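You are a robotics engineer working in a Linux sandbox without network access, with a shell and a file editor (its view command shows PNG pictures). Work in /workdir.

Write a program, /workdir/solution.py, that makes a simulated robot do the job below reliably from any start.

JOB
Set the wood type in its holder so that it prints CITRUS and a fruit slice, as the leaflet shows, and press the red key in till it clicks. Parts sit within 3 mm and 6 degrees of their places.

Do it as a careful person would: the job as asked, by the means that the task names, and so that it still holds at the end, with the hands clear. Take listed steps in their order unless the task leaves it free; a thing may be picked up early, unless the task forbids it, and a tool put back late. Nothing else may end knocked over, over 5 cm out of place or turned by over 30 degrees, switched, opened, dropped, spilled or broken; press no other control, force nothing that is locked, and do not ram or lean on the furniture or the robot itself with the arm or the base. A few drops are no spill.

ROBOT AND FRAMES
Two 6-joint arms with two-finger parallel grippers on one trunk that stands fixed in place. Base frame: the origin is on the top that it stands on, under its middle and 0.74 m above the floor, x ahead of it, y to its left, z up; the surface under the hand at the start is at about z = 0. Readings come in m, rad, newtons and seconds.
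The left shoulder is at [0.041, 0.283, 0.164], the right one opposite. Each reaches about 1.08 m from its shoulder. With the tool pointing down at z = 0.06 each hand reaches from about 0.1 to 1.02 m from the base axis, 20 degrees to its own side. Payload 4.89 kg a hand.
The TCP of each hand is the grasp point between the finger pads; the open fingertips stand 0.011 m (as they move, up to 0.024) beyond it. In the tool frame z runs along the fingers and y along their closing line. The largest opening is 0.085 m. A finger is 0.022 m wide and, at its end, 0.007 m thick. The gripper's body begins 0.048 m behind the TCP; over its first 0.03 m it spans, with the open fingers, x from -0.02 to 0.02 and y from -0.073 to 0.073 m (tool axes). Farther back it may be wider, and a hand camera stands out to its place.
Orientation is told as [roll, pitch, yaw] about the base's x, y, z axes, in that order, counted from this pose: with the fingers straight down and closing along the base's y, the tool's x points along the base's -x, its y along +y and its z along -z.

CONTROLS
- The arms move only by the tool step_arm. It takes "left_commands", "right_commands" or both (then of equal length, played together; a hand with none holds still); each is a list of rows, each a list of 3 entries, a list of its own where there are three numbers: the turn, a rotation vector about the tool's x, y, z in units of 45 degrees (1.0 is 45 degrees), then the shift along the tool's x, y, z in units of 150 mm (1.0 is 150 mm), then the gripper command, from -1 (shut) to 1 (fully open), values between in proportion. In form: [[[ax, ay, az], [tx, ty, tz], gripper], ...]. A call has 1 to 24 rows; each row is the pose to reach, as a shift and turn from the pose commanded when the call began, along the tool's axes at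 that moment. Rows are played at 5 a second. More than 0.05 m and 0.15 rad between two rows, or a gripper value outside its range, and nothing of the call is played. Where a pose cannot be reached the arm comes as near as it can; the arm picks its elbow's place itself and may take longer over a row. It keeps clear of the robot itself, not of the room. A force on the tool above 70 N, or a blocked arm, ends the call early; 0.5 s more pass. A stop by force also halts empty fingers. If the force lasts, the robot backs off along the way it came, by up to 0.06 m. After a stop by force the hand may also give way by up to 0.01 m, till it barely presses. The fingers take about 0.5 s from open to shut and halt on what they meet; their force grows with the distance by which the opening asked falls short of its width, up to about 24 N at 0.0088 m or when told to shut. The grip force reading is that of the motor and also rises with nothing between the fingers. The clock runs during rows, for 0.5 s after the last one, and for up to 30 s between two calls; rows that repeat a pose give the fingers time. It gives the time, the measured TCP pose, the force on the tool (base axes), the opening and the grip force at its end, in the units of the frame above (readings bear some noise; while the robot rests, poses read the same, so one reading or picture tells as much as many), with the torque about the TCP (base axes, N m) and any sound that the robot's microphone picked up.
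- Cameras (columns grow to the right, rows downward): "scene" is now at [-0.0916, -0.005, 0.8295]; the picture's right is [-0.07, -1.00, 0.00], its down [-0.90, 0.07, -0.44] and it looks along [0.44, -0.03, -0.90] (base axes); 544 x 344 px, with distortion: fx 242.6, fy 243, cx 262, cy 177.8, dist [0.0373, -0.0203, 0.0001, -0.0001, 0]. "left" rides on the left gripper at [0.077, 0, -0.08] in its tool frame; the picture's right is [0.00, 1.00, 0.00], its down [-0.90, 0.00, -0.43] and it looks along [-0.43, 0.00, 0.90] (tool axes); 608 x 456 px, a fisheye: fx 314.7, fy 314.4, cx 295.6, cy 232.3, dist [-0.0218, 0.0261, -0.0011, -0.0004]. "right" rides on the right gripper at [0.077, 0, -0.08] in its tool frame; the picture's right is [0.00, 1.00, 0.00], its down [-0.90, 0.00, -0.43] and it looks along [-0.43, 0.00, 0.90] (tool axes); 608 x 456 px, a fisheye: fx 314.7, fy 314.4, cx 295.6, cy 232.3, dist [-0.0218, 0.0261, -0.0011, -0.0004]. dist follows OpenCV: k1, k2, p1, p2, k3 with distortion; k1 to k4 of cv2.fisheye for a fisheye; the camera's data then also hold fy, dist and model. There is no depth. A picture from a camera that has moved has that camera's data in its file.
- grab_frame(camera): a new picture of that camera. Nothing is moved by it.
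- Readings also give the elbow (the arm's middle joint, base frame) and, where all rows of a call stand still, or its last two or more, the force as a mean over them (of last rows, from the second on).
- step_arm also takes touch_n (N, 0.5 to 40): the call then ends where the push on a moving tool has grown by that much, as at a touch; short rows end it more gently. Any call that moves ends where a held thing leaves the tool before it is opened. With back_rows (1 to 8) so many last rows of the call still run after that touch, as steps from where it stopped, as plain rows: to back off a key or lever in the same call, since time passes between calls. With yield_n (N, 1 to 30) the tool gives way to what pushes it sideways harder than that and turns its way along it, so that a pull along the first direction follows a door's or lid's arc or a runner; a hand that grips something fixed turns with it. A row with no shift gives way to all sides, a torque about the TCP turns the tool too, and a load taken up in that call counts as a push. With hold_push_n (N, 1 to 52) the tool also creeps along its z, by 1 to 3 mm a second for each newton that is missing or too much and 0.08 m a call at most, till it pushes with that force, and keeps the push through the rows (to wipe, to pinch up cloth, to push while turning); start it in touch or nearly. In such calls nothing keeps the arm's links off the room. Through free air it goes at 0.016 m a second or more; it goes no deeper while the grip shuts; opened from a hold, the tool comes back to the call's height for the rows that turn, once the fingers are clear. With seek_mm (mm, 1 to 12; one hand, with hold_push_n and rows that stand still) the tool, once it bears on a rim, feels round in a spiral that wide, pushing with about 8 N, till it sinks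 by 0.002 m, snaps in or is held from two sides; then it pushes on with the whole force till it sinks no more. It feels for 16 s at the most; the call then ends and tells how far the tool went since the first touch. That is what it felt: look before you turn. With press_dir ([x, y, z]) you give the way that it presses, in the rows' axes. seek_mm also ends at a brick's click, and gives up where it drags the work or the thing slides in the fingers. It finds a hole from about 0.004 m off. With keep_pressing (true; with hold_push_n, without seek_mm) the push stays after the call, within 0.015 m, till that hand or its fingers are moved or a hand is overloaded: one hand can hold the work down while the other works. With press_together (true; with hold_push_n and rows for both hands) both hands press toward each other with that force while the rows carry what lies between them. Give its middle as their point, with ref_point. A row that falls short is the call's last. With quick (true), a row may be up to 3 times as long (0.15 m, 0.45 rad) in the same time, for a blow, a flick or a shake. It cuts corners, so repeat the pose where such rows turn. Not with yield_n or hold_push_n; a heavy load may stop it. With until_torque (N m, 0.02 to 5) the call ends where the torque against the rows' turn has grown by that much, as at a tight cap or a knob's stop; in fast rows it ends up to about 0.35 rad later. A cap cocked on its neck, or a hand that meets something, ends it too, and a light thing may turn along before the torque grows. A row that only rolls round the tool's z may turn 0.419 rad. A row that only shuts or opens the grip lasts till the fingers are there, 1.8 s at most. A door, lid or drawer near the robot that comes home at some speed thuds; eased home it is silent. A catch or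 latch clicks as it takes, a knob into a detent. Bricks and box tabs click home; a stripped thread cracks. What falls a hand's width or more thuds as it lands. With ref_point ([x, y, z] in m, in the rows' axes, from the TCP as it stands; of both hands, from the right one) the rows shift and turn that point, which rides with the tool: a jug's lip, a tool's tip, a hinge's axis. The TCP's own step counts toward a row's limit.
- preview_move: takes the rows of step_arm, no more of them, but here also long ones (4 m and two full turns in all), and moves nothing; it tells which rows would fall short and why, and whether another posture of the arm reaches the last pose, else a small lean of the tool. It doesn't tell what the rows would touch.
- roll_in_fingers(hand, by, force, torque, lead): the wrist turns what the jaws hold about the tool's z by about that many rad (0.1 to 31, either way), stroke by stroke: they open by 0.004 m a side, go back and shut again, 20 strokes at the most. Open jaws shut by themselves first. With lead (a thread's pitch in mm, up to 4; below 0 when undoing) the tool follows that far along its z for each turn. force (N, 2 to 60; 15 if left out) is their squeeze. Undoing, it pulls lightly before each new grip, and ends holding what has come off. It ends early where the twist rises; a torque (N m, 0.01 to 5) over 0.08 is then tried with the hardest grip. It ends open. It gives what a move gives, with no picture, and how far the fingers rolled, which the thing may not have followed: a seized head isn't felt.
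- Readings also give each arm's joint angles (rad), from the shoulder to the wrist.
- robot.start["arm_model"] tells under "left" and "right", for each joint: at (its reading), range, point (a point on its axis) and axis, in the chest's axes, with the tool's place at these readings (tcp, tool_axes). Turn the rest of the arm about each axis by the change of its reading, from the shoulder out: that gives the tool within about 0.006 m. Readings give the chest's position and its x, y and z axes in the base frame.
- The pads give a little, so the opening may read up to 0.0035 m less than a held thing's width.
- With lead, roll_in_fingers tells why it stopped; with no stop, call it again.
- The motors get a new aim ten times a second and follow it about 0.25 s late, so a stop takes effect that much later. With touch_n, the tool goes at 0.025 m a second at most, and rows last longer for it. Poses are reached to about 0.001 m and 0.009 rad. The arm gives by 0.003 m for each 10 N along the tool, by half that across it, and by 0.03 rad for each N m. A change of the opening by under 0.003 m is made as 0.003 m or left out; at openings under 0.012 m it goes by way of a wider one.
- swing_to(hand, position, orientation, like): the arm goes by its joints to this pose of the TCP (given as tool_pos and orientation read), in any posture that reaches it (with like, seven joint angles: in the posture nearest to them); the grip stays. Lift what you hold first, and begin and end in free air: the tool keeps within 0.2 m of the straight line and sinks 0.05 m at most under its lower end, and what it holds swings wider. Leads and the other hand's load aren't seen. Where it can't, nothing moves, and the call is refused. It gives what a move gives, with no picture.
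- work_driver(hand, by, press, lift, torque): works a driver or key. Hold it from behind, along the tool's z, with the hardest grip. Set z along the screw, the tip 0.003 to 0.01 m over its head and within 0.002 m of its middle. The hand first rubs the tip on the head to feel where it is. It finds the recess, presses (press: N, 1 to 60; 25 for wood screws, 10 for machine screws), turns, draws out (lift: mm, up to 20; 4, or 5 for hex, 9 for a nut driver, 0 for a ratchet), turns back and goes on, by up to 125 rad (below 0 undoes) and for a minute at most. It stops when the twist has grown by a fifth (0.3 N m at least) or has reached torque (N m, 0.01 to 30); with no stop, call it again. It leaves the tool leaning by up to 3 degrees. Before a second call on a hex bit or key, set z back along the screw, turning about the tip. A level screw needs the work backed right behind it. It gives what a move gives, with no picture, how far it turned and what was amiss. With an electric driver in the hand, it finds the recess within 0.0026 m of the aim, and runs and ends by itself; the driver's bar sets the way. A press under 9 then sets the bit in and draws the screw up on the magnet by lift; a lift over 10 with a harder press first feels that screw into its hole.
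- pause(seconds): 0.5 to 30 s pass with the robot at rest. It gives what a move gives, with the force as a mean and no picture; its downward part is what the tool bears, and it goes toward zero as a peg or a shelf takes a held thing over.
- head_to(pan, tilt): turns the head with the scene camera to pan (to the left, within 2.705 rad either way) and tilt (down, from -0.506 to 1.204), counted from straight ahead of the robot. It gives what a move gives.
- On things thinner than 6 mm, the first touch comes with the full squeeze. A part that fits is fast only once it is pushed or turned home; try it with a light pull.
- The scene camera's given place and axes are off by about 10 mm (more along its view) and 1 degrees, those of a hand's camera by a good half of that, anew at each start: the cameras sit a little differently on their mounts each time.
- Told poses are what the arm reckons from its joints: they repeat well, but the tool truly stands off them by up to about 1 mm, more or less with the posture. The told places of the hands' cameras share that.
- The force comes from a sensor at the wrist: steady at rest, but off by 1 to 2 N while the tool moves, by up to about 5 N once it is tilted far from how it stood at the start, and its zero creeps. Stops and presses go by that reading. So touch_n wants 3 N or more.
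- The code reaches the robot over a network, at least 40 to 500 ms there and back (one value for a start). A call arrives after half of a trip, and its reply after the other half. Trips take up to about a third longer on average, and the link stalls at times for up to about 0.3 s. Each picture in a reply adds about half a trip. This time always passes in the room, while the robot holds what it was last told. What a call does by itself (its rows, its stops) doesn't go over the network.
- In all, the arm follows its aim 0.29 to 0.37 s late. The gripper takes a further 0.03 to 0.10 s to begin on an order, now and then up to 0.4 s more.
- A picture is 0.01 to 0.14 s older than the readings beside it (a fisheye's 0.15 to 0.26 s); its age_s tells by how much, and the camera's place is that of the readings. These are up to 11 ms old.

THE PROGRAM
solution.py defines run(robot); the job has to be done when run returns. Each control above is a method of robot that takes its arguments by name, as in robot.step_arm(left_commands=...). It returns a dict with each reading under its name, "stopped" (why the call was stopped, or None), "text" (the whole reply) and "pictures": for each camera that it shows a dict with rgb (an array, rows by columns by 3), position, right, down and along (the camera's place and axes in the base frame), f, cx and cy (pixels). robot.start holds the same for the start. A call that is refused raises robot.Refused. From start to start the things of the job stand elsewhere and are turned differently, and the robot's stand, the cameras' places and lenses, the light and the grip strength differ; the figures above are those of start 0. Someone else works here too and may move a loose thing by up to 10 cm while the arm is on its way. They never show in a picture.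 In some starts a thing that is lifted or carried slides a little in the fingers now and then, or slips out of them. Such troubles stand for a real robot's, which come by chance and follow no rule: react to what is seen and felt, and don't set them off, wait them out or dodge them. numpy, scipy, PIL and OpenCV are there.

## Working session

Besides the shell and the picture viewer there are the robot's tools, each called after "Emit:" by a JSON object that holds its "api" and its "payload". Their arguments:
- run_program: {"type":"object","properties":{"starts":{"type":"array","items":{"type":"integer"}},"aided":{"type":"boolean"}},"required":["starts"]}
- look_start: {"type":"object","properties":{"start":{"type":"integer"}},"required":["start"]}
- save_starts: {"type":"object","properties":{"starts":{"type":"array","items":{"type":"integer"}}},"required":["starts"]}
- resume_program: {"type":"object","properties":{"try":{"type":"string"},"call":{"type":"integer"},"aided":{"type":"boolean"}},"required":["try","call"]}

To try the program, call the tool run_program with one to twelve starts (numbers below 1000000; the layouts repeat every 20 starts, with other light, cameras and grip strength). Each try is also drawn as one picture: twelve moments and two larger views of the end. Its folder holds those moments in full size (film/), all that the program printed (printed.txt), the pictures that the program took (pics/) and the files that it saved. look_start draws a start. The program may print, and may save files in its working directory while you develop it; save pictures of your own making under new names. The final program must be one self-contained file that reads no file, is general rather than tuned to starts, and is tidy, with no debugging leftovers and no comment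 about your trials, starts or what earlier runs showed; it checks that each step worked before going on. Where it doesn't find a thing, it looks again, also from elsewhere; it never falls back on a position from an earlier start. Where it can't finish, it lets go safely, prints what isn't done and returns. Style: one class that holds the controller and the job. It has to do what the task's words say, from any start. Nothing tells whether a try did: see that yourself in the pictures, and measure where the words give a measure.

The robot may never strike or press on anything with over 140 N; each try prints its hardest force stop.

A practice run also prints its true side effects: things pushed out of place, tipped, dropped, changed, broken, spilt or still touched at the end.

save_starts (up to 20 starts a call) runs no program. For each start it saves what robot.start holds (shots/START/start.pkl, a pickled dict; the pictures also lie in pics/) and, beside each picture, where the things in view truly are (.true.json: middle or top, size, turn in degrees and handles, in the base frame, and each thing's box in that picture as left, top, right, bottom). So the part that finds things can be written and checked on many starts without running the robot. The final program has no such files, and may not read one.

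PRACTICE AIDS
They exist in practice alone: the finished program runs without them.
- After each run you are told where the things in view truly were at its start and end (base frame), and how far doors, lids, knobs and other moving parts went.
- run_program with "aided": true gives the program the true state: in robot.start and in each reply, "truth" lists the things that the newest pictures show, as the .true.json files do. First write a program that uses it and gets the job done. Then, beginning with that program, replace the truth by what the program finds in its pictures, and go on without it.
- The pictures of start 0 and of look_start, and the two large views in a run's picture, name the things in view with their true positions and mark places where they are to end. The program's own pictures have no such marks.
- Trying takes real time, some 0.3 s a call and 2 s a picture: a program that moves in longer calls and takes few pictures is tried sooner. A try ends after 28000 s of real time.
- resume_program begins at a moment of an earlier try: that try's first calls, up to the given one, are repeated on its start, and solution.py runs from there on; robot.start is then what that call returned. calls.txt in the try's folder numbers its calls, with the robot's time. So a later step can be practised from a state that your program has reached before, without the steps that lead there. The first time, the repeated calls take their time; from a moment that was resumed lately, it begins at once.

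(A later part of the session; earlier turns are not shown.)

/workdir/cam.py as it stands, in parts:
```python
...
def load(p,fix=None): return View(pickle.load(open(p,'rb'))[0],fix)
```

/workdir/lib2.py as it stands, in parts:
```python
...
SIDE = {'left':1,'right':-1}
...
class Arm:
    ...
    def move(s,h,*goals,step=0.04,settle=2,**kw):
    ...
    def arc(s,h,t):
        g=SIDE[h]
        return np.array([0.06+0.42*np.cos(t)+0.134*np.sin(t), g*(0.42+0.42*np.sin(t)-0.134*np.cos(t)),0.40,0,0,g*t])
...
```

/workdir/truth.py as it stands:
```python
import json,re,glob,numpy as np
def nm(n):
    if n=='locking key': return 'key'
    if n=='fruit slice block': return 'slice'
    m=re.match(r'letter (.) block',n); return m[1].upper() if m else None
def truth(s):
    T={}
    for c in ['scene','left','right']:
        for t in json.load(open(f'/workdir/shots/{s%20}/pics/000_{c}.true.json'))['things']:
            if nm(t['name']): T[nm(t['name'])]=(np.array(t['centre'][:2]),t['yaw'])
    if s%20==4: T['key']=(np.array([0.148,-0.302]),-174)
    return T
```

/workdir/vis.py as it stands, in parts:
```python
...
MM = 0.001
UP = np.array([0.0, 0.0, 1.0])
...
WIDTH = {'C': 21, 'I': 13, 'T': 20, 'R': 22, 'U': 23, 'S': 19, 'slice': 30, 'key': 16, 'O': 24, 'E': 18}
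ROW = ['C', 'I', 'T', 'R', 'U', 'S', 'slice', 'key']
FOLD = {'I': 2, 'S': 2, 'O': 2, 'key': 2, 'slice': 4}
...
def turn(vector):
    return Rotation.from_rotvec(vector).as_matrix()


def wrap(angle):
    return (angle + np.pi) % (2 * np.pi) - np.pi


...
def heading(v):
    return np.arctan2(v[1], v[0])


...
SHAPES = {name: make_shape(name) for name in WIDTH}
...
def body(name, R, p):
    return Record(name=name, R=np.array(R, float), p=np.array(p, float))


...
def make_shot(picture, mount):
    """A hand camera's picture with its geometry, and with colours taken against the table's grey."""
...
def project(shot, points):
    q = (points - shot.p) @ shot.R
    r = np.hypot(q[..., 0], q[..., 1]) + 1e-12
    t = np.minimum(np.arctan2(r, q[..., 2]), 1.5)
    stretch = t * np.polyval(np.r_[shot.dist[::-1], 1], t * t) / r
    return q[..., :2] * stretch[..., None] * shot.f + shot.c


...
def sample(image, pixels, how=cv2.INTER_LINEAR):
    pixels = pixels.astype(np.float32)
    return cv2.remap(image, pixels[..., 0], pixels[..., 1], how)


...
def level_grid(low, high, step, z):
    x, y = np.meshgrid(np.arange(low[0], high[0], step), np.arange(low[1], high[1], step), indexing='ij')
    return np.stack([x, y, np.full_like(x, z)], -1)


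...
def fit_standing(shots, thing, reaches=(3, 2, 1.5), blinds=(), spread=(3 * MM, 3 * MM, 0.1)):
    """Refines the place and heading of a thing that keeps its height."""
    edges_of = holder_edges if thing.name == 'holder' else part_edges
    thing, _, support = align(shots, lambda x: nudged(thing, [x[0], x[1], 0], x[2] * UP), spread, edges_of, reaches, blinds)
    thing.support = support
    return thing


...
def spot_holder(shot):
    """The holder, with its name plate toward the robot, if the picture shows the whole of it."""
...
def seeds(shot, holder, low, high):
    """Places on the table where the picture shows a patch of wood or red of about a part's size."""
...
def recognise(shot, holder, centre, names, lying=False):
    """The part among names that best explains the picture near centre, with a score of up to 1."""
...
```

View /workdir/v/a.png

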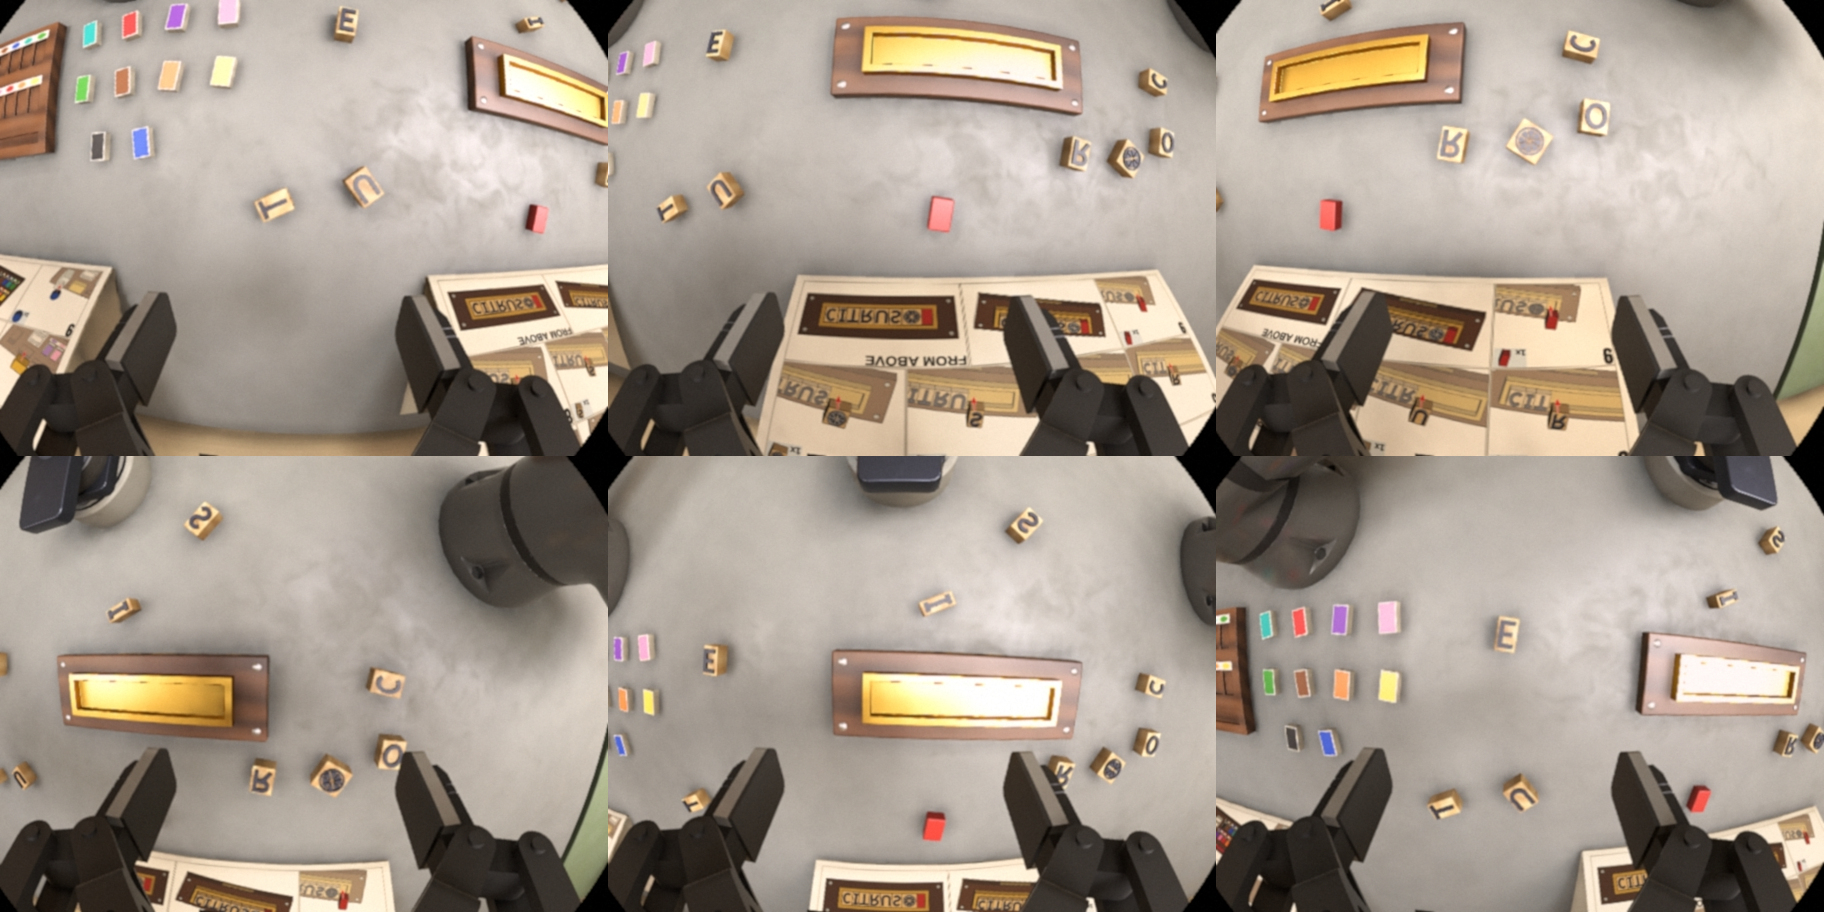

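```bash
cd /workdir; cat > t3.py <<'E'
from vis import *
from truth import truth
import pickle,sys,time
LET=[n for n in WIDTH if n!='key']
for s in map(int,sys.argv[1:]):
  T=truth(s)
  for h in ('right',):
    mount,H=pickle.load(open('runs/008_start%d/cal_%s.pkl'%(s,h),'rb'))
    for k in range(6):
        t0=time.time()
        sh=make_shot(pickle.load(open('runs/008_start%d/s_%s%d.pkl'%(s,h,k),'rb'))[0],mount)
        lo=np.maximum(sh.p[:2]-0.2,(-0.05,-0.5)); hi=np.minimum(sh.p[:2]+0.2,(0.55,0.5))
        for c,red in seeds(sh,H,lo,hi):
            near=min(T,key=lambda n:np.linalg.norm(T[n][0]-c[:2])); d=np.linalg.norm(T[near][0]-c[:2])
            fits=recognise(sh,H,c,['key'] if red else LET)
            out=' '.join('%s %.2f/%.2f'%(f.name,f.score,f.support) for f in fits[:3])
            if d<0.02:
                e=''
                if fits:
                    f=fits[0]; fold=FOLD.get(near,1)
                    e=np.round((f.p[:2]-T[near][0])*1000,1), round(np.degrees(wrap((heading(f.R[:,1])-np.pi/2-np.radians(T[near][1]))*fold)/fold))
                print(s,h,k,'TRUE',near,'ok ' if fits and fits[0].name==near else 'BAD','r%.2f'%np.linalg.norm(c[:2]-sh.p[:2]),out,e)
            elif fits: print(s,h,k,'     other',np.round(c[:2],2),red,out)
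        print('t',round(time.time()-t0,1))
E
python3 t3.py 12
```

```text
12 right 0      other [ 0.17 -0.41] False I 0.82/0.25 I 0.80/0.20 C 0.79/0.19
12 right 0 TRUE E ok  r0.15 E 0.95/0.90 S 0.88/0.73 C 0.85/0.48 (array([-3.6, -2.5]), -1)
12 right 0      other [ 0.24 -0.42] False I 0.81/0.28 E 0.80/0.19 I 0.78/0.23
12 right 0      other [ 0.24 -0.36] False I 0.82/0.15 E 0.80/0.23 E 0.80/0.17
12 right 0      other [ 0.24 -0.31] False E 0.75/0.20 E 0.75/0.09 C 0.75/0.09
12 right 0 TRUE U ok  r0.06 U 0.96/0.87 O 0.88/0.64 (array([-2.6, -2. ]), 2)
12 right 0 TRUE T ok  r0.04 T 0.96/0.83 (array([-2.8, -3.1]), 0)
12 right 0      other [ 0.47 -0.04] False S 0.71/0.45 T 0.71/0.41 T 0.69/0.44
t 0.7
12 right 1 TRUE E ok  r0.25 E 0.97/0.93 I 0.93/0.67 S 0.91/0.75 (array([-3.5, -3.7]), 0)
12 right 1 TRUE R ok  r0.16 R 0.95/0.87 U 0.86/0.73 E 0.85/0.74 (array([-2.6, -2.1]), 0)
12 right 1 TRUE U ok  r0.18 U 0.95/0.93 O 0.87/0.77 C 0.85/0.73 (array([-2.5, -3.3]), 1)
12 right 1 TRUE key BAD r0.05 T 0.78/0.41 T 0.78/0.40 C 0.78/0.35 (array([-2.6, -2.6]), -18)
12 right 1      other [0.47 0.09] False E 0.63/0.16 I 0.62/0.20 C 0.63/0.10
12 right 1      other [0.47 0.02] False T 0.67/0.32 S 0.64/0.44 S 0.65/0.35
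12 right 1      other [ 0.47 -0.07] False T 0.65/0.41 T 0.62/0.40 S 0.61/0.35
12 right 1      other [0.48 0.18] False I 0.50/0.37 I 0.49/0.30 C 0.48/0.27
12 right 1      other [0.48 0.2 ] False T 0.70/0.29 C 0.69/0.26 E 0.68/0.27
12 right 1      other [0.51 0.09] False T 0.45/0.09 C 0.42/0.12 C 0.40/0.12
t 0.9
12 right 2 TRUE I ok  r0.27 I 0.90/0.80 E 0.86/0.68 I 0.86/0.58 (array([-3.8, -3.8]), -2)
12 right 2 TRUE C ok  r0.14 C 0.94/0.93 O 0.86/0.69 O 0.86/0.66 (array([-3.2, -2.3]), 0)
12 right 2 TRUE O ok  r0.09 O 0.88/0.91 U 0.84/0.72 U 0.84/0.72 (array([-2.2, -1.8]), -1)
12 right 2 TRUE R ok  r0.06 R 0.96/0.85 (array([-2.7, -2.9]), 1)
12 right 2 TRUE key BAD r0.19 C 0.86/0.32 E 0.82/0.26 C 0.82/0.12 (array([-2.4, -5.6]), -13)
12 right 2      other [0.45 0.22] False E 0.50/0.34 I 0.51/0.27 I 0.52/0.20
12 right 2      other [0.45 0.3 ] False T 0.48/0.28 T 0.47/0.29 C 0.48/0.21
12 right 2      other [0.48 0.12] False I 0.66/0.43 I 0.66/0.38 E 0.63/0.31
12 right 2      other [0.49 0.16] False I 0.62/0.36 E 0.62/0.27 T 0.62/0.20
12 right 2      other [0.5  0.31] False C 0.46/0.18 T 0.46/0.17 U 0.45/0.16
t 1.0
12 right 3 TRUE S ok  r0.14 S 0.96/0.89 E 0.87/0.77 C 0.87/0.73 (array([-3.6, -3.1]), -1)
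12 right 3 TRUE I ok  r0.17 I 0.94/0.90 (array([-2.7, -3.7]), -3)
12 right 3 TRUE C ok  r0.09 C 0.95/0.90 (array([-2.7, -2.3]), 0)
12 right 3 TRUE O ok  r0.15 O 0.91/0.85 C 0.84/0.79 U 0.84/0.74 (array([-2., -2.]), 0)
12 right 3 TRUE slice BAD r0.13 R 0.66/0.55 E 0.61/0.56 S 0.61/0.53 (array([-5.7, -0.5]), 1)
12 right 3 TRUE R ok  r0.15 R 0.92/0.84 (array([-2.4, -3. ]), -1)
t 0.4
12 right 4 TRUE S ok  r0.15 S 0.93/0.87 E 0.85/0.74 E 0.85/0.73 (array([-3.5, -2.3]), -2)
12 right 4 TRUE I ok  r0.03 I 0.96/0.78 (array([-2.6, -2.7]), 2)
12 right 4 TRUE E ok  r0.20 E 0.97/0.98 I 0.90/0.80 C 0.91/0.73 (array([-2.6, -3.7]), 0)
12 right 4 TRUE R BAD r0.21 E 0.81/0.46 I 0.77/0.57 I 0.77/0.55 (array([-6.5,  2.4]), 83)
12 right 4 TRUE key BAD r0.20 T 0.82/0.33 I 0.71/0.35 T 0.71/0.25 (array([-1.9, -1.4]), -9)
t 0.4
12 right 5 TRUE E ok  r0.01 E 0.96/0.84 (array([-2.9, -3.4]), 0)
12 right 5      other [ 0.24 -0.36] False I 0.82/0.22 E 0.82/0.18 E 0.80/0.24
12 right 5      other [ 0.24 -0.31] False E 0.78/0.22 C 0.78/0.12 I 0.75/0.23
12 right 5 TRUE U ok  r0.16 U 0.95/0.89 O 0.86/0.79 C 0.84/0.65 (array([-2.2, -2.6]), 0)
12 right 5 TRUE T ok  r0.19 T 0.95/0.82 I 0.86/0.30 (array([-2.5, -3.1]), 2)
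t 0.4
```

```bash
cd /workdir; cat > m5.py <<'E'
from vis import *
from truth import truth
import pickle
T=truth(0); mount=np.load('v/fix1.npy')[:6]
LET=[n for n in WIDTH if n!='key']
tiles=[]
for f,n in zip('euifsoct',['E','U','I','slice','S','O','C','T']):
    pic,rep=pickle.load(open('runs/004_start0/b_%s.pkl'%f,'rb'))
    sh=make_shot(pic,mount)
    b=body(n,turn(np.radians(T[n][1])*UP),[*T[n][0],0.01])
    b=fit_standing([sh],b,reaches=(6,3,2,1.5))
    print(n,np.round((b.p[:2]-T[n][0])*1000,1),round(b.support,2),np.round((sh.p-b.p)@b.R*1000))
    g=level_grid((-0.02,-0.02),(0.02,0.02),0.0001,0.013).transpose(1,0,2)[::-1]
    im=sample(sh.rgb,project(sh,g@b.R.T+b.p),cv2.INTER_CUBIC).clip(0,255).astype(np.uint8).copy()
    for loop in SHAPES[n].loops:
        cv2.polylines(im,[np.round(loop*[1,-1]*1e4+200).astype(np.int32)],True,(0,255,0),1)
    tiles.append(im)
cv2.imwrite('v/a.png',np.vstack([np.hstack(tiles[:4]),np.hstack(tiles[4:])])[...,::-1])
E
python3 m5.py
```

```text
E [-0. -0.] 0.93 [ -9.  38. 125.]
U [-0.1  2.9] 0.96 [  4.  39. 124.]
I [-0.2  0.9] 0.92 [ 32. -20. 124.]
slice [-1.  -0.1] 0.87 [  3. -36. 125.]
S [-1.1  0.7] 0.94 [-31. -26. 125.]
O [-0.3  0.4] 0.93 [ -7.  38. 125.]
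C [-0.9  0. ] 0.93 [-33. -20. 125.]
T [-0.5  0.3] 0.99 [ 26.  29. 124.]
```

View /workdir/v/a.png

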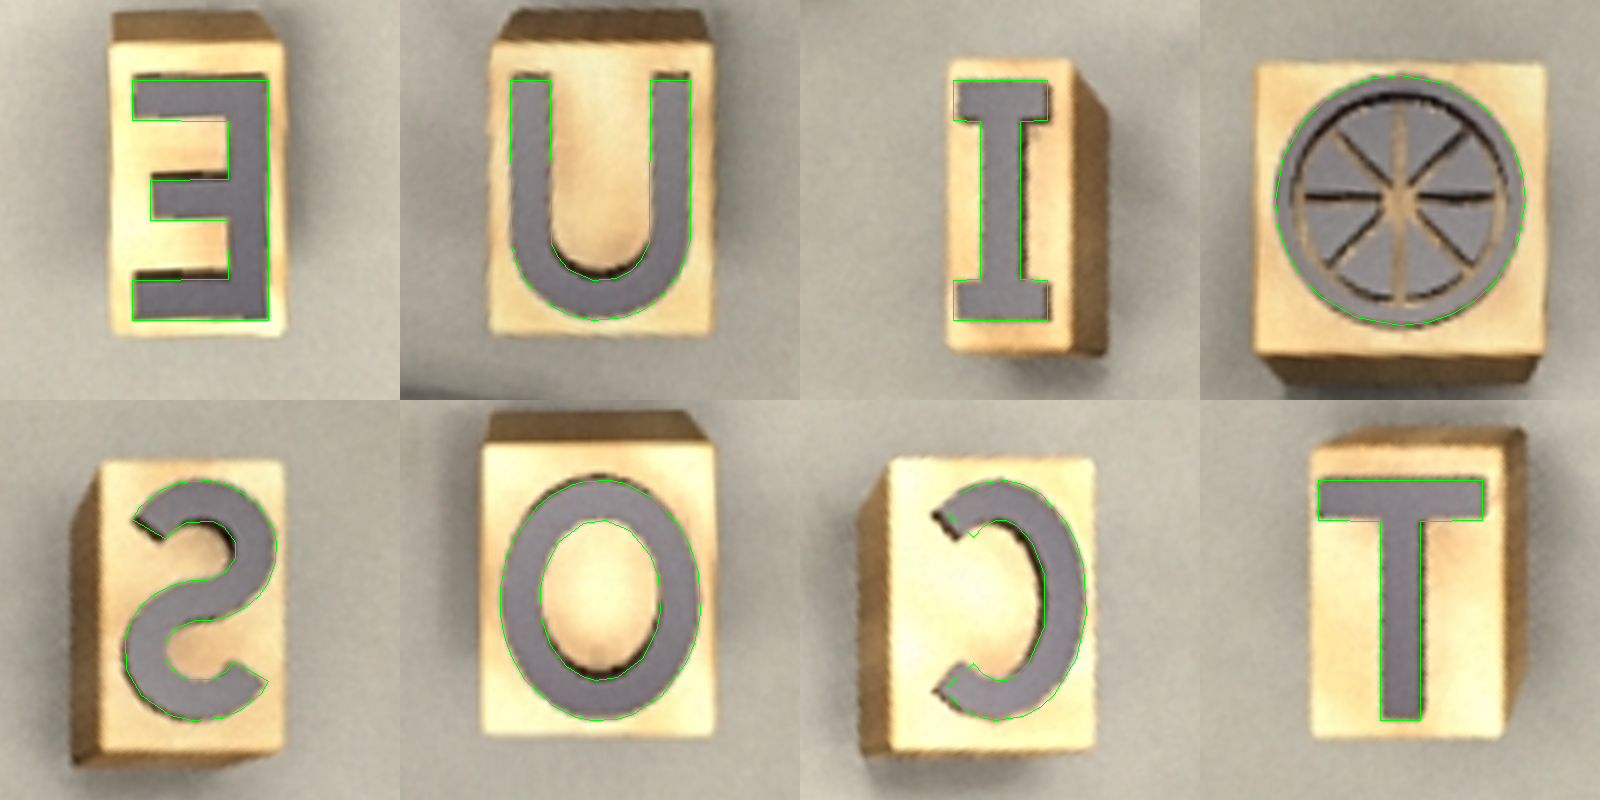

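```bash
cd /workdir; cat > m6.py <<'E'
from vis import *
import pickle
mount=np.load('v/fix1.npy')[:6]
shots=[make_shot(pickle.load(open('runs/004_start0/h%02d.pkl'%k,'rb'))[0],mount) for k in range(13)]
H=None
for sh in shots:
    H=spot_holder(sh)
    if H is not None: break
H.p[2]=0
H=fit_standing(shots,H); print(H.p,H.support)
tiles=[]
for k,sh in enumerate(shots): print(k,np.round((sh.p-H.p)@H.R*1000))
import sys
for k in map(int,sys.argv[1:]):
    sh=shots[k]
    g=level_grid((-0.095,-0.026),(0.095,0.026),0.0001,0.0307).transpose(1,0,2)[::-1]
    im=sample(sh.rgb,project(sh,g@H.R.T+H.p),cv2.INTER_CUBIC).clip(0,255).astype(np.uint8).copy()
    x=82
    for n in ROW+['key']:
        cv2.line(im,(int(950+x*10),0),(int(950+x*10),40),(0,255,0),1); x-=WIDTH[n]
    tiles.append(im)
cv2.imwrite('v/a.png',np.vstack(tiles)[...,::-1])
E
python3 m6.py 0 5
```

```text
[ 0.27962759 -0.07862181  0.        ] 0.9569752281616688
0 [-18. -43. 158.]
1 [ 31. -31. 158.]
2 [ 56.  10. 158.]
3 [ 50.  50. 158.]
4 [-13.  18. 172.]
5 [-12.  22. 172.]
6 [-60. -17. 158.]
7 [-71.  32. 158.]
8 [-41.  74. 158.]
9 [-39.  76. 158.]
10 [ -6.  27. 172.]
11 [-18. -60. 195.]
12 [-21. -91. 122.]
```

View /workdir/v/a.png

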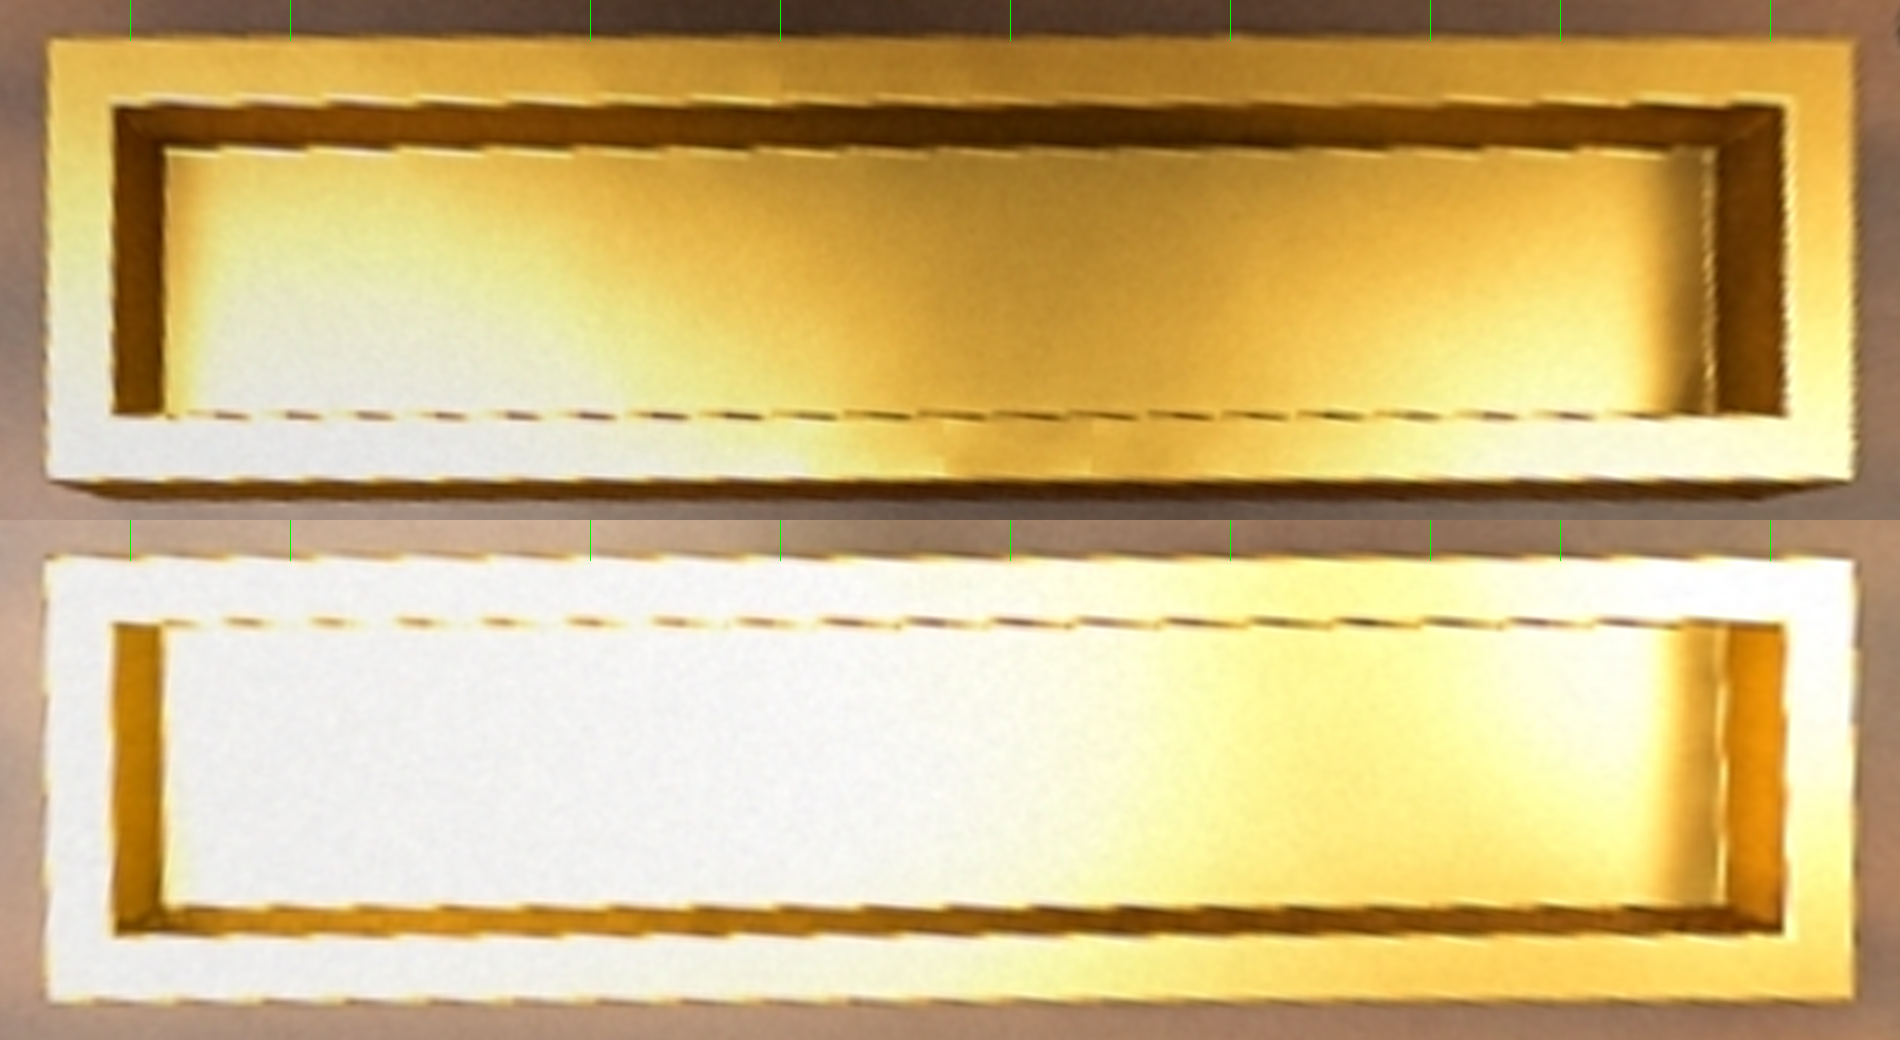

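```bash
cd /workdir; cat > m7.py <<'E'
from vis import *
import pickle,glob
DOWN=np.diag([-1.,1,-1])
def tip(o): return np.interp(o,[0,.030,.043,.064,.0853],[.0241,.0236,.0222,.0181,.011])
def finger_boxes(R,p,o):
    t=tip(o)
    return [(R,p+R@[0,s*(o/2+y),t-z],np.array(half)*MM) for s in (-1,1) for y,z,half in ((.0042,.019,(11.5,4.7,20)),(.016,.063,(17,17,27)))]
mount=np.load('v/fix1.npy')[:6]
fs=sorted(glob.glob('runs/005_start0/grip*.pkl')); print(fs)
tiles=[]
for f in fs[:6]:
    pic,rep=pickle.load(open(f,'rb'))
    sh=make_shot(pic,mount)
    R=Rotation.from_euler('xyz',rep['right_orientation']).as_matrix()@DOWN; p=np.array(rep['right_tool_pos']); o=rep['right_opening']
    im=pic['rgb'].copy()
    for R_,c,half in finger_boxes(R,p,o):
        for k in range(3):
            for a,b in itertools.product((-1,1),(-1,1)):
                q=np.zeros((20,3)); q[:,k]=np.linspace(-1,1,20); q[:,(k+1)%3]=a; q[:,(k+2)%3]=b
                cv2.polylines(im,[np.round(project(sh,(q*half)@R_.T+c)).astype(np.int32)],False,(0,255,0),1)
    tiles.append(im); print(o)
while len(tiles)<6: tiles.append(tiles[0]*0)
cv2.imwrite('v/a.png',np.vstack([np.hstack(tiles[:3]),np.hstack(tiles[3:])])[...,::-1])
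E
python3 m7.py; ls runs/005_start0 runs/005_start0/film | head -50
```

```text
['runs/005_start0/grip-0.3.pkl', 'runs/005_start0/grip-0.5.pkl', 'runs/005_start0/grip-1.pkl', 'runs/005_start0/grip0.5.pkl', 'runs/005_start0/grip0.pkl']
runs/005_start0:
calls.txt
film
film.png
grip-0.3.pkl
grip-0.5.pkl
grip-1.pkl
grip0.5.pkl
grip0.pkl
pics
printed.txt
solution.py

runs/005_start0/film:
00_0s.png
01_11s.png
02_17s.png
03_28s.png
04_35s.png
05_46s.png
06_51s.png
07_61s.png
08_67s.png
09_79s.png
10_84s.png
11_91s.pngTraceback (most recent call last):
  File "/workdir/m7.py", line 14, in <module>
    R=Rotation.from_euler('xyz',rep['right_orientation']).as_matrix()@DOWN; p=np.array(rep['right_tool_pos']); o=rep['right_opening']
                                ~~~^^^^^^^^^^^^^^^^^^^^^
KeyError: 'right_orientation'
```

View /workdir/v/a.png

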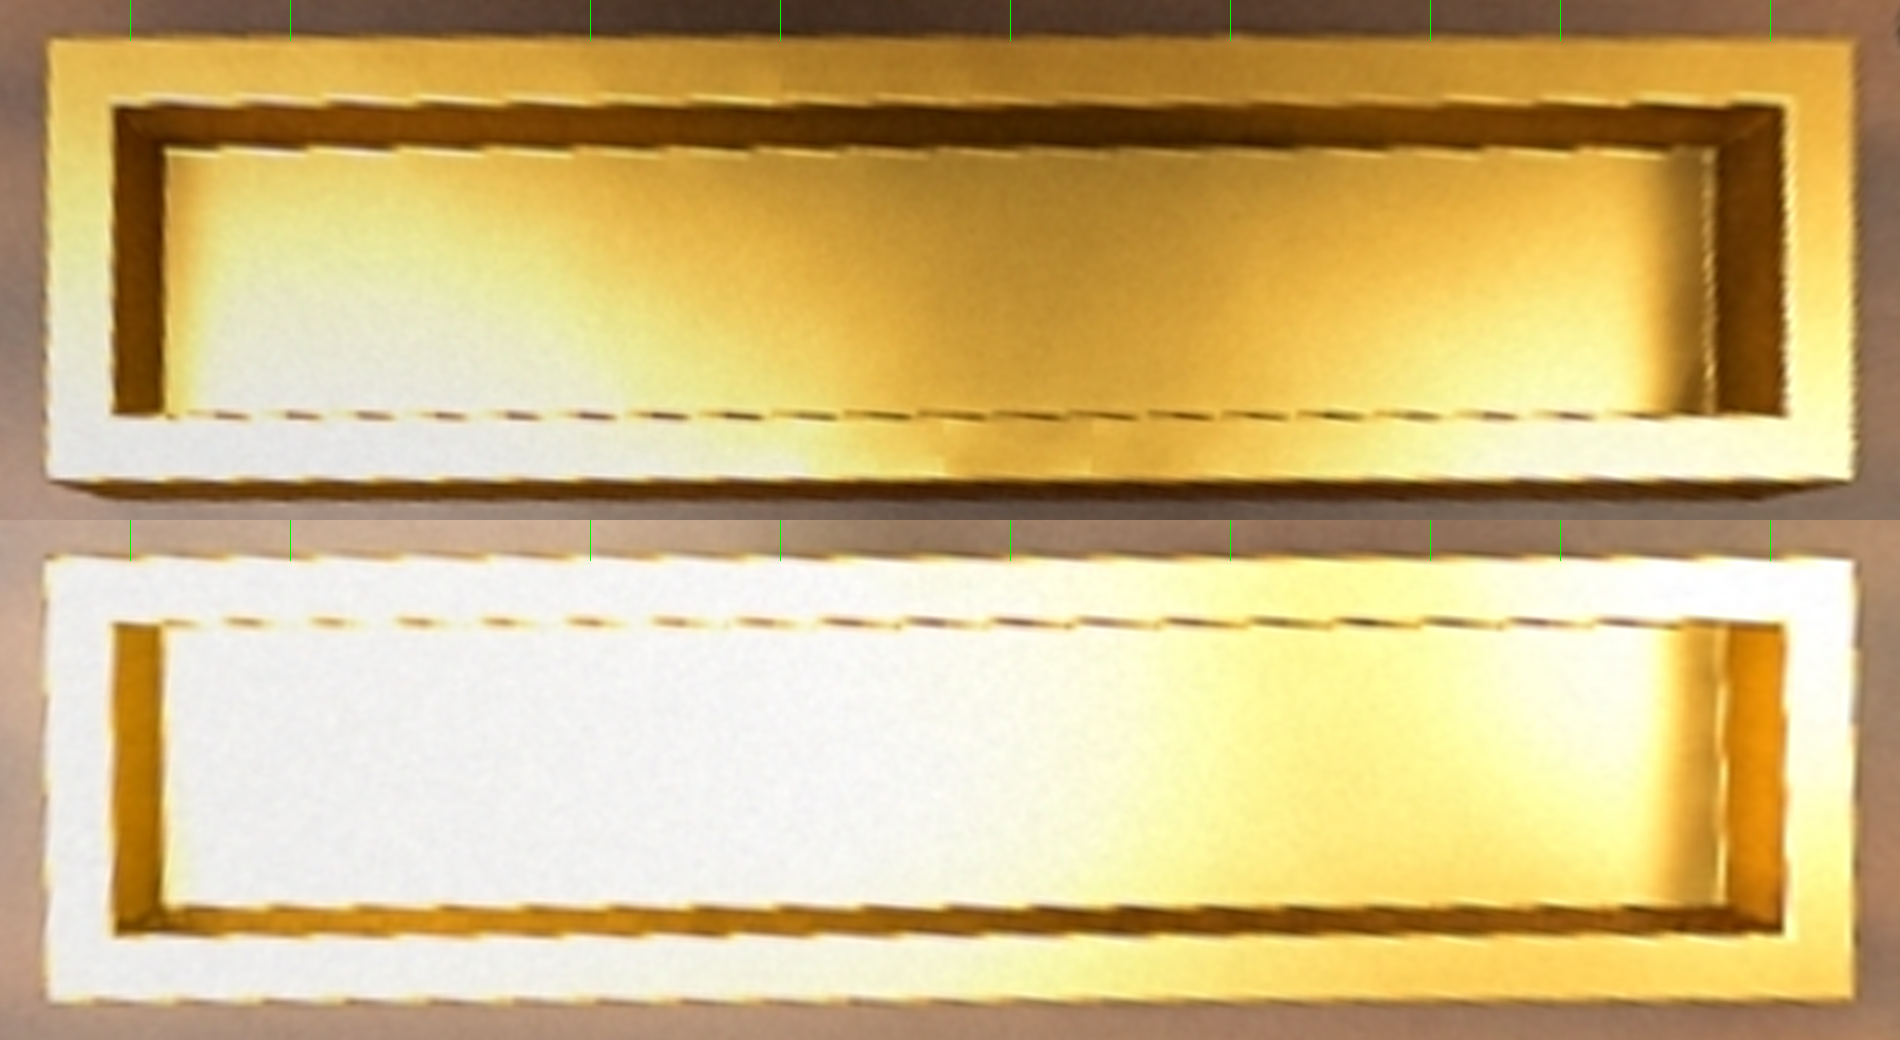

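```bash
cd /workdir; python3 -c "
import pickle,numpy as np
pic,rep=pickle.load(open('runs/005_start0/grip0.pkl','rb'))
print(rep); print({k:v for k,v in pic.items() if k!='rgb'})
from scipy.spatial.transform import Rotation as Rot
for s in (0,1,2,3):
  st=pickle.load(open('shots/%d/start.pkl'%s,'rb'))
  for h in ('left','right'):
    R=Rot.from_euler('xyz',st[h+'_orientation']).as_matrix()@np.diag([-1,1,-1]); pic=st['pictures'][h]
    print(s,h,np.round((np.array(pic['position'])-st[h+'_tool_pos'])@R,4),np.round(np.array(pic['along'])@R,4),np.round(np.array(pic['right'])@R,4),pic['f'],pic['cx'],pic['cy'])
print(st.keys())
"; cat runs/005_start0/calls.txt | tail -20 | cut -c1-200
```

```text
{'stopped': None, 'text': 'taken', 'taken': ''}
{'position': array([ 0.2783, -0.1581,  0.1909]), 'right': array([-1.    ,  0.0037,  0.0029]), 'down': array([0.0046, 0.9023, 0.4313]), 'along': array([-0.001 ,  0.4313, -0.9023]), 'f': 314.7, 'cx': 295.6, 'cy': 232.3, 'fy': 314.4, 'dist': array([-0.0218,  0.0261, -0.0011, -0.0004]), 'model': 'fisheye', 'age_s': 0.224}
0 left [ 0.0758 -0.0008 -0.0803] [-4.298e-01  6.000e-04  9.028e-01] [-0.0022  1.     -0.0018] 314.7 295.6 232.3
0 right [ 0.0779  0.0014 -0.0801] [-4.292e-01 -3.000e-04  9.032e-01] [-1.9e-03  1.0e+00 -6.0e-04] 314.7 295.6 232.3
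1 left [ 0.0758 -0.001  -0.0804] [-4.302e-01 -4.000e-04  9.027e-01] [-5.e-04  1.e+00  1.e-04] 314.7 295.6 232.3
1 right [ 0.077   0.0013 -0.0783] [-4.301e-01  4.000e-04  9.028e-01] [ 3.e-04  1.e+00 -4.e-04] 314.7 295.6 232.3
2 left [ 0.0758 -0.0011 -0.0806] [-4.282e-01 -3.000e-04  9.037e-01] [7.e-04 1.e+00 7.e-04] 314.7 295.6 232.3
2 right [ 0.0779  0.0013 -0.0801] [-0.4283 -0.0013  0.9036] [9.0e-04 1.0e+00 1.9e-03] 314.7 295.6 232.3
3 left [ 0.0755 -0.0009 -0.0803] [-0.4289 -0.0016  0.9034] [-0.0011  1.      0.0011] 314.7 295.6 232.3
3 right [ 0.0778  0.0016 -0.0798] [-0.4287 -0.001   0.9035] [-0.      1.      0.0011] 314.7 295.6 232.3
dict_keys(['stopped', 'text', 'clock', 'left_tool_pos', 'left_orientation', 'left_wrist_force', 'left_wrist_torque', 'left_opening', 'left_grasp_force', 'left_joint angles', 'left_elbow', 'right_tool_pos', 'right_orientation', 'right_wrist_force', 'right_wrist_torque', 'right_opening', 'right_grasp_force', 'right_joint angles', 'right_elbow', 'chest position', 'chest axes', 'head pan, tilt', 'pictures', 'arm_model'])
47 60.3 s step_arm
48 61.4 s step_arm
49 63.9 s step_arm
50 65.0 s step_arm
51 66.1 s step_arm
52 67.3 s step_arm
53 69.6 s step_arm
54 70.8 s step_arm
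55 72.6 s step_arm
56 73.7 s step_arm
57 76.3 s step_arm
58 77.4 s step_arm
59 78.5 s step_arm
60 79.7 s step_arm
61 82.6 s step_arm
62 83.9 s step_arm
63 85.7 s step_arm
64 86.8 s step_arm
65 89.3 s step_arm
66 90.5 s step_arm
```

```bash
cd /workdir; head -c 2500 runs/004_start0/printed.txt; sed -n 1,200p runs/004_start0/solution.py | tail -32; cat lib.py
```

```text
right move [ 0.42  -0.258  0.33 ] err [-0.0004  0.     -0.0003] [ 0.    -0.003  0.   ] None 1.8 []
right move [ 0.35 -0.1   0.2 ] err [0.     0.     0.0002] [-0.003 -0.     0.002] None 3.9 []
right move [ 0.308  -0.07    0.0844] err [0.0001 0.0005 0.0006] [-0.001 -0.     0.002] None 5.7 []
right move [ 0.308  -0.07    0.0844] err [-0.      0.0004 -0.0003] [0.    0.    0.002] None 6.8 []
right move [ 0.3056 -0.0642  0.0844] err [-0.0001 -0.0005  0.0003] [ 0.    0.   -0.01] None 9.6 []
right move [ 0.3056 -0.0642  0.0844] err [-0.0001 -0.0005  0.0003] [ 0.     0.    -0.002] None 10.8 []
right move [ 0.3    -0.062   0.0844] err [-0.0002  0.0004 -0.0002] [0.    0.    0.003] None 13.6 []
right move [ 0.3    -0.062   0.0844] err [-0.0002  0.0006 -0.0003] [ 0.     0.    -0.001] None 14.7 []
right move [ 0.2953 -0.0635  0.0844] err [ 0.0002 -0.0007  0.0002] [0.0016 0.0012 0.006 ] None 17.1 []
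right move [ 0.2953 -0.0635  0.0844] err [0.0006 0.0005 0.0004] [ 0.0016  0.0012 -0.005 ] None 18.3 []
right move [ 0.3242 -0.0451  0.0748] err [-0.0008 -0.0005 -0.0003] [-0.0027  0.0001  0.0039] None 22.1 []
right move [ 0.3242 -0.0451  0.0748] err [ 0.0006  0.0005 -0.0005] [-0.0014  0.0014 -0.004 ] None 23.2 []
right move [ 0.3347 -0.07    0.0748] err [-0.0002  0.0002  0.0002] [ 0.0027  0.     -0.0013] None 26.0 []
right move [ 0.3347 -0.07    0.0748] err [-0.0002 -0.0007  0.0001] [0.0036 0.     0.0013] None 27.1 []
right move [ 0.3056 -0.0758  0.0844] err [0.0004 0.0005 0.0002] [ 0.0006 -0.005  -0.003 ] None 30.0 []
right move [ 0.3056 -0.0758  0.0844] err [-0.0005 -0.0002  0.0002] [0.0001 0.0057 0.008 ] None 31.1 []
right move [ 0.3    -0.078   0.0844] err [-0.0003  0.0005 -0.0001] [ 0.002 -0.005 -0.006] None 33.9 []
right move [ 0.3    -0.078   0.0844] err [ 0.0004 -0.0005 -0.0002] [-0.005  0.004  0.003] None 35.0 []
right move [ 0.2941 -0.0754  0.0844] err [ 0.0007  0.0005 -0.0002] [-0.0043 -0.0012  0.002 ] None 37.9 []
right move [ 0.2941 -0.0754  0.0844] err [-0.0004 -0.0004 -0.0001] [ 0.0056 -0.0017 -0.005 ] None 39.0 []
right move [ 0.292  -0.0703  0.0844] err [ 0.0017 -0.0055 -0.0001] [ 0.0051 -0.0045  0.679 ] None 40.6 []
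right move [ 0.292  -0.0703  0.0844] err [ 0.0024 -0.0065 -0.0003] [ 0.0051 -0.0045  0.679 ] None 41.7 []
right move [ 0.3    -0.1047  0.0748] err [0.0002 0.0001 0.0003] [ 0.005   0.0018 -0.0001] None 44.7 []
right move [ 0.3    -0.1047  0.0748] err [-0.     -0.0004  0.0004] [-0.005   0.0018 -0.0022] None 45.9 []
right move [ 0.2908 -0.07    0.12        r=s.robot.grab_frame(camera=c)
        pic=r['pictures'][c]
        if name:
            pickle.dump((pic,{k:v for k,v in r.items() if k!='pictures'}),open(name+'.pkl','wb'))
        return pic
def run(robot):
    a=Arm(robot)
    h='right'
    def look(name,target,yaw,pitch,dist,back=0.0):
        R=rpy(0,pitch,yaw)
        cam=np.array([0.077,0,-0.08]); al=np.array([-0.43,0,0.9]); al/=np.linalg.norm(al)
        d=np.array([0.9,0,0.43])
        v=al+back*d; v/=np.linalg.norm(v)
        p=np.array(target)-R@(cam+v*dist)
        a.move(h,p,R); a.move(h,p,R)
        a.grab(h,name)
    a.move(h,[0.42,-0.258,0.33],rpy(0,0,0))
    a.move(h,[0.35,-0.1,0.2],rpy(0,0,0))
    H=[0.3,-0.07,0.02]
    k=0
    for yaw in (0,0.8,1.57,2.2,0.8,0,-0.8,-1.57,-2.4,-3.1,-1.57):
        look('h%02d'%k,H,yaw,0.0 if k not in (4,5,10) else 0.44,0.16); k+=1
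    look('h%02d'%k,H,0,0,0.2); k+=1
    look('h%02d'%k,[0.26,-0.07,0.01],0,-0.4,0.14,0.25); k+=1
    a.move(h,[0.35,-0.2,0.12],rpy(0,0,0))
    K=[0.402,-0.346,0.008]
    k=0
    for yaw,pitch in ((0.7,0.44),(0.7,0),(2.27,0),(0.7,0),(-0.87,0),(-2.44,0),(-0.87,0.44)):
        look('k%02d'%k,K,yaw,pitch,0.115,0.3); k+=1
    a.move(h,[0.35,-0.25,0.12],rpy(0,0,0))
    for n,P in dict(e=[0.267,-0.33],u=[0.362,-0.194],i=[0.42,-0.209],f=[0.436,-0.045],s=[0.386,0.022],o=[0.313,0.164],c=[0.287,0.096],t=[0.231,0.115],r=[0.199,-0.053]).items():
        look('b_'+n,P+[0.023],0,0.6,0.125,0.15)
import numpy as np, cv2, pickle, time
from scipy.spatial.transform import Rotation as Rot
R0 = np.diag([-1.0, 1.0, -1.0])
def rpy(r,p,y): return Rot.from_euler('xyz',[r,p,y]).as_matrix() @ R0
class Arm:
    def __init__(s, robot):
        s.robot=robot; s.last=robot.start; s.grip={'left':1.0,'right':1.0}
        s.n=0
    def pose(s,h):
        return np.array(s.last[h+'_tool_pos']), rpy(*s.last[h+'_orientation'])
    def move(s,h,p,R,grip=None,step=0.04,astep=0.13,**kw):
        if grip is not None: s.grip[h]=grip
        while True:
            p0,Ra=s.pose(h)
            d=Ra.T@(np.array(p)-p0); w=Rot.from_matrix(Ra.T@R).as_rotvec()
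            n=max(1,int(np.ceil(max(np.linalg.norm(d)/step,np.linalg.norm(w)/astep))))
            rows=[[(w*k/n/(np.pi/4)).tolist(),(d*k/n/0.15).tolist(),s.grip[h]] for k in range(1,min(n,24)+1)]
            s.last=s.robot.step_arm(**{h+'_commands':rows},**kw)
            if n<=24 or s.last['stopped']: break
        p1,R1=s.pose(h)
        print(h,'move',np.round(p,4),'err',np.round(p1-p,4),np.round(Rot.from_matrix(R1@R.T).as_rotvec(),4),s.last['stopped'],s.last['clock'],list(s.last['pictures']))
        return s.last
    def grab(s,c,name=None):
        r=s.robot.grab_frame(camera=c)
        pic=r['pictures'][c]
        if name:
            pickle.dump((pic,{k:v for k,v in r.items() if k!='pictures'}),open(name+'.pkl','wb'))
        return pic
```

```bash
cd /workdir; python3 -c "
import cv2,numpy as np,glob,pickle
fs=sorted(glob.glob('runs/005_start0/film/*.png')); print(cv2.imread(fs[0]).shape)
ims=[cv2.imread(f) for f in fs[4:8]]
cv2.imwrite('v/a.png',np.vstack([np.hstack(ims[:2]),np.hstack(ims[2:])]))
st=pickle.load(open('shots/0/start.pkl','rb')); print(st['arm_model']['right'])
"
```

```text
(400, 640, 3)
{'at': [0.05114, 0.13299, 0.0, 1.56399, 1.69716, 1.5708, 0.05027], 'range': [[-2.96706, 2.96706], [-1.65806, 1.95477], [0.0, 0.0], [0.03491, 2.86234], [-1.15192, 4.76475], [-2.96706, 2.96706], [-3.05433, 3.05433]], 'point': [[0.06, -0.42, 0.0], [0.0529, -0.2822, 0.0], [0.0529, -0.2822, 0.0], [0.1159, -0.4101, 0.4213], [0.5043, -0.3902, 0.372], [0.4978, -0.2634, 0.372], [0.5977, -0.2583, 0.272]], 'axis': [[0.0, 0.0, 1.0], [-0.0511, 0.9987, 0.0], [0.0, 0.0, 0.0], [-0.0511, 0.9987, 0.0], [0.0511, -0.9987, 0.0], [-0.9987, -0.0511, -0.0002], [0.0002, 0.0, -1.0]], 'slides': [False, False, False, False, False, False, False], 'tcp': [0.5977, -0.2583, 0.13], 'tool_axes':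 [[-1.0, -0.0009, -0.0002], [-0.0009, 1.0, 0.0], [0.0002, 0.0, -1.0]]}
```

View /workdir/v/a.png

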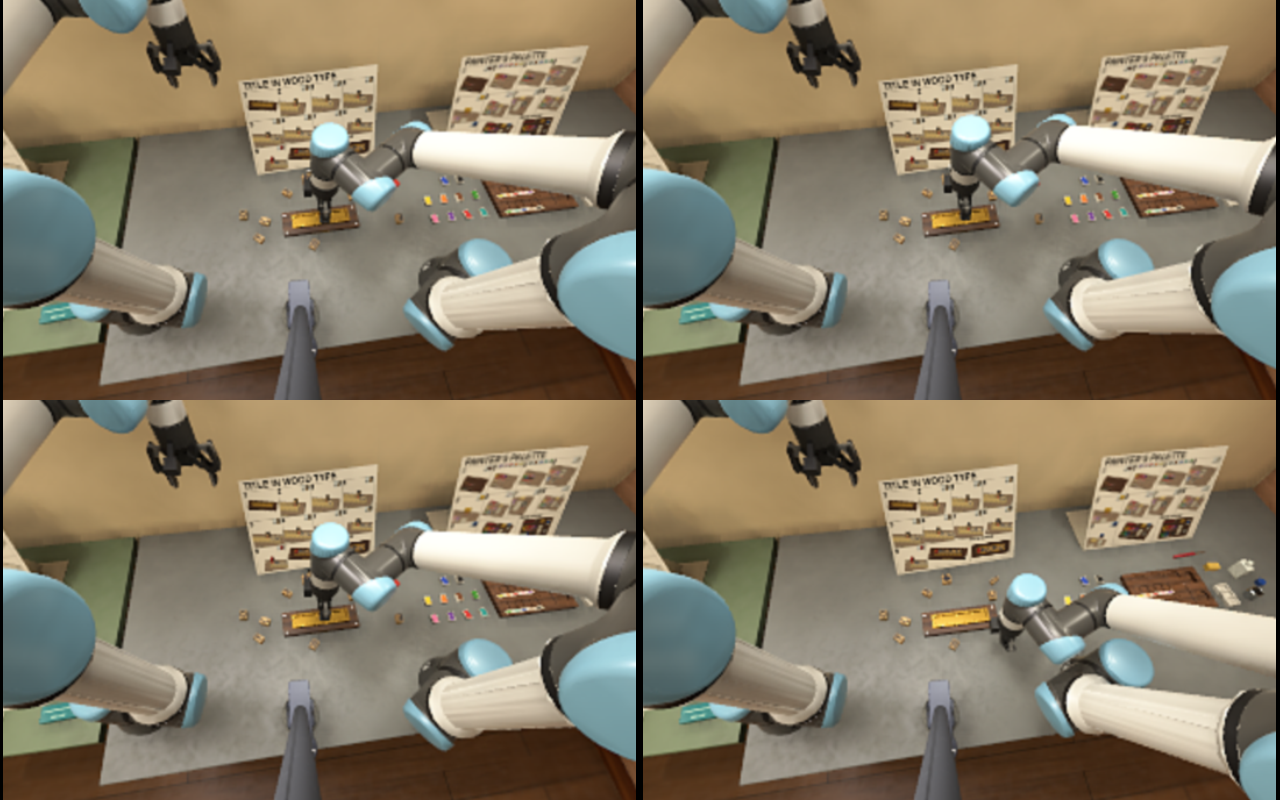

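```bash
cd /workdir; cp solution.py old_explore.py; (cat lib2.py; cat <<'E'
def run(robot):
    a=Arm(robot)
    for h in SIDE:
        up=a.aim[h].copy(); up[2]=0.40; a.move(h,up,a.arc(h,0),settle=0)
    a.move('left',[0.3,0.25,0.4,0,0,0],[0.3,0.14,0.25,0,-0.9,-1.57])
    a.grip['right']=-0.3
    a.move('right',[0.33,-0.25,0.4,0,0,0],[0.33,-0.07,0.15,0,0,0])
    for k,yaw in enumerate((0,0.8,1.57,0,-1.57)):
        r=a.move('right',[0.33,-0.07,0.15,0,0,yaw])
        pl=robot.grab_frame(camera='left')['pictures']['left']; pr=robot.grab_frame(camera='right')['pictures']['right']
        pickle.dump((pl,pr,{k:v for k,v in r.items() if k!='pictures'}),open('w%d.pkl'%k,'wb'))
E
) | sed 's/^        print(h,.move.*$/        pass/' > solution.py
```

```text
(no output)
```

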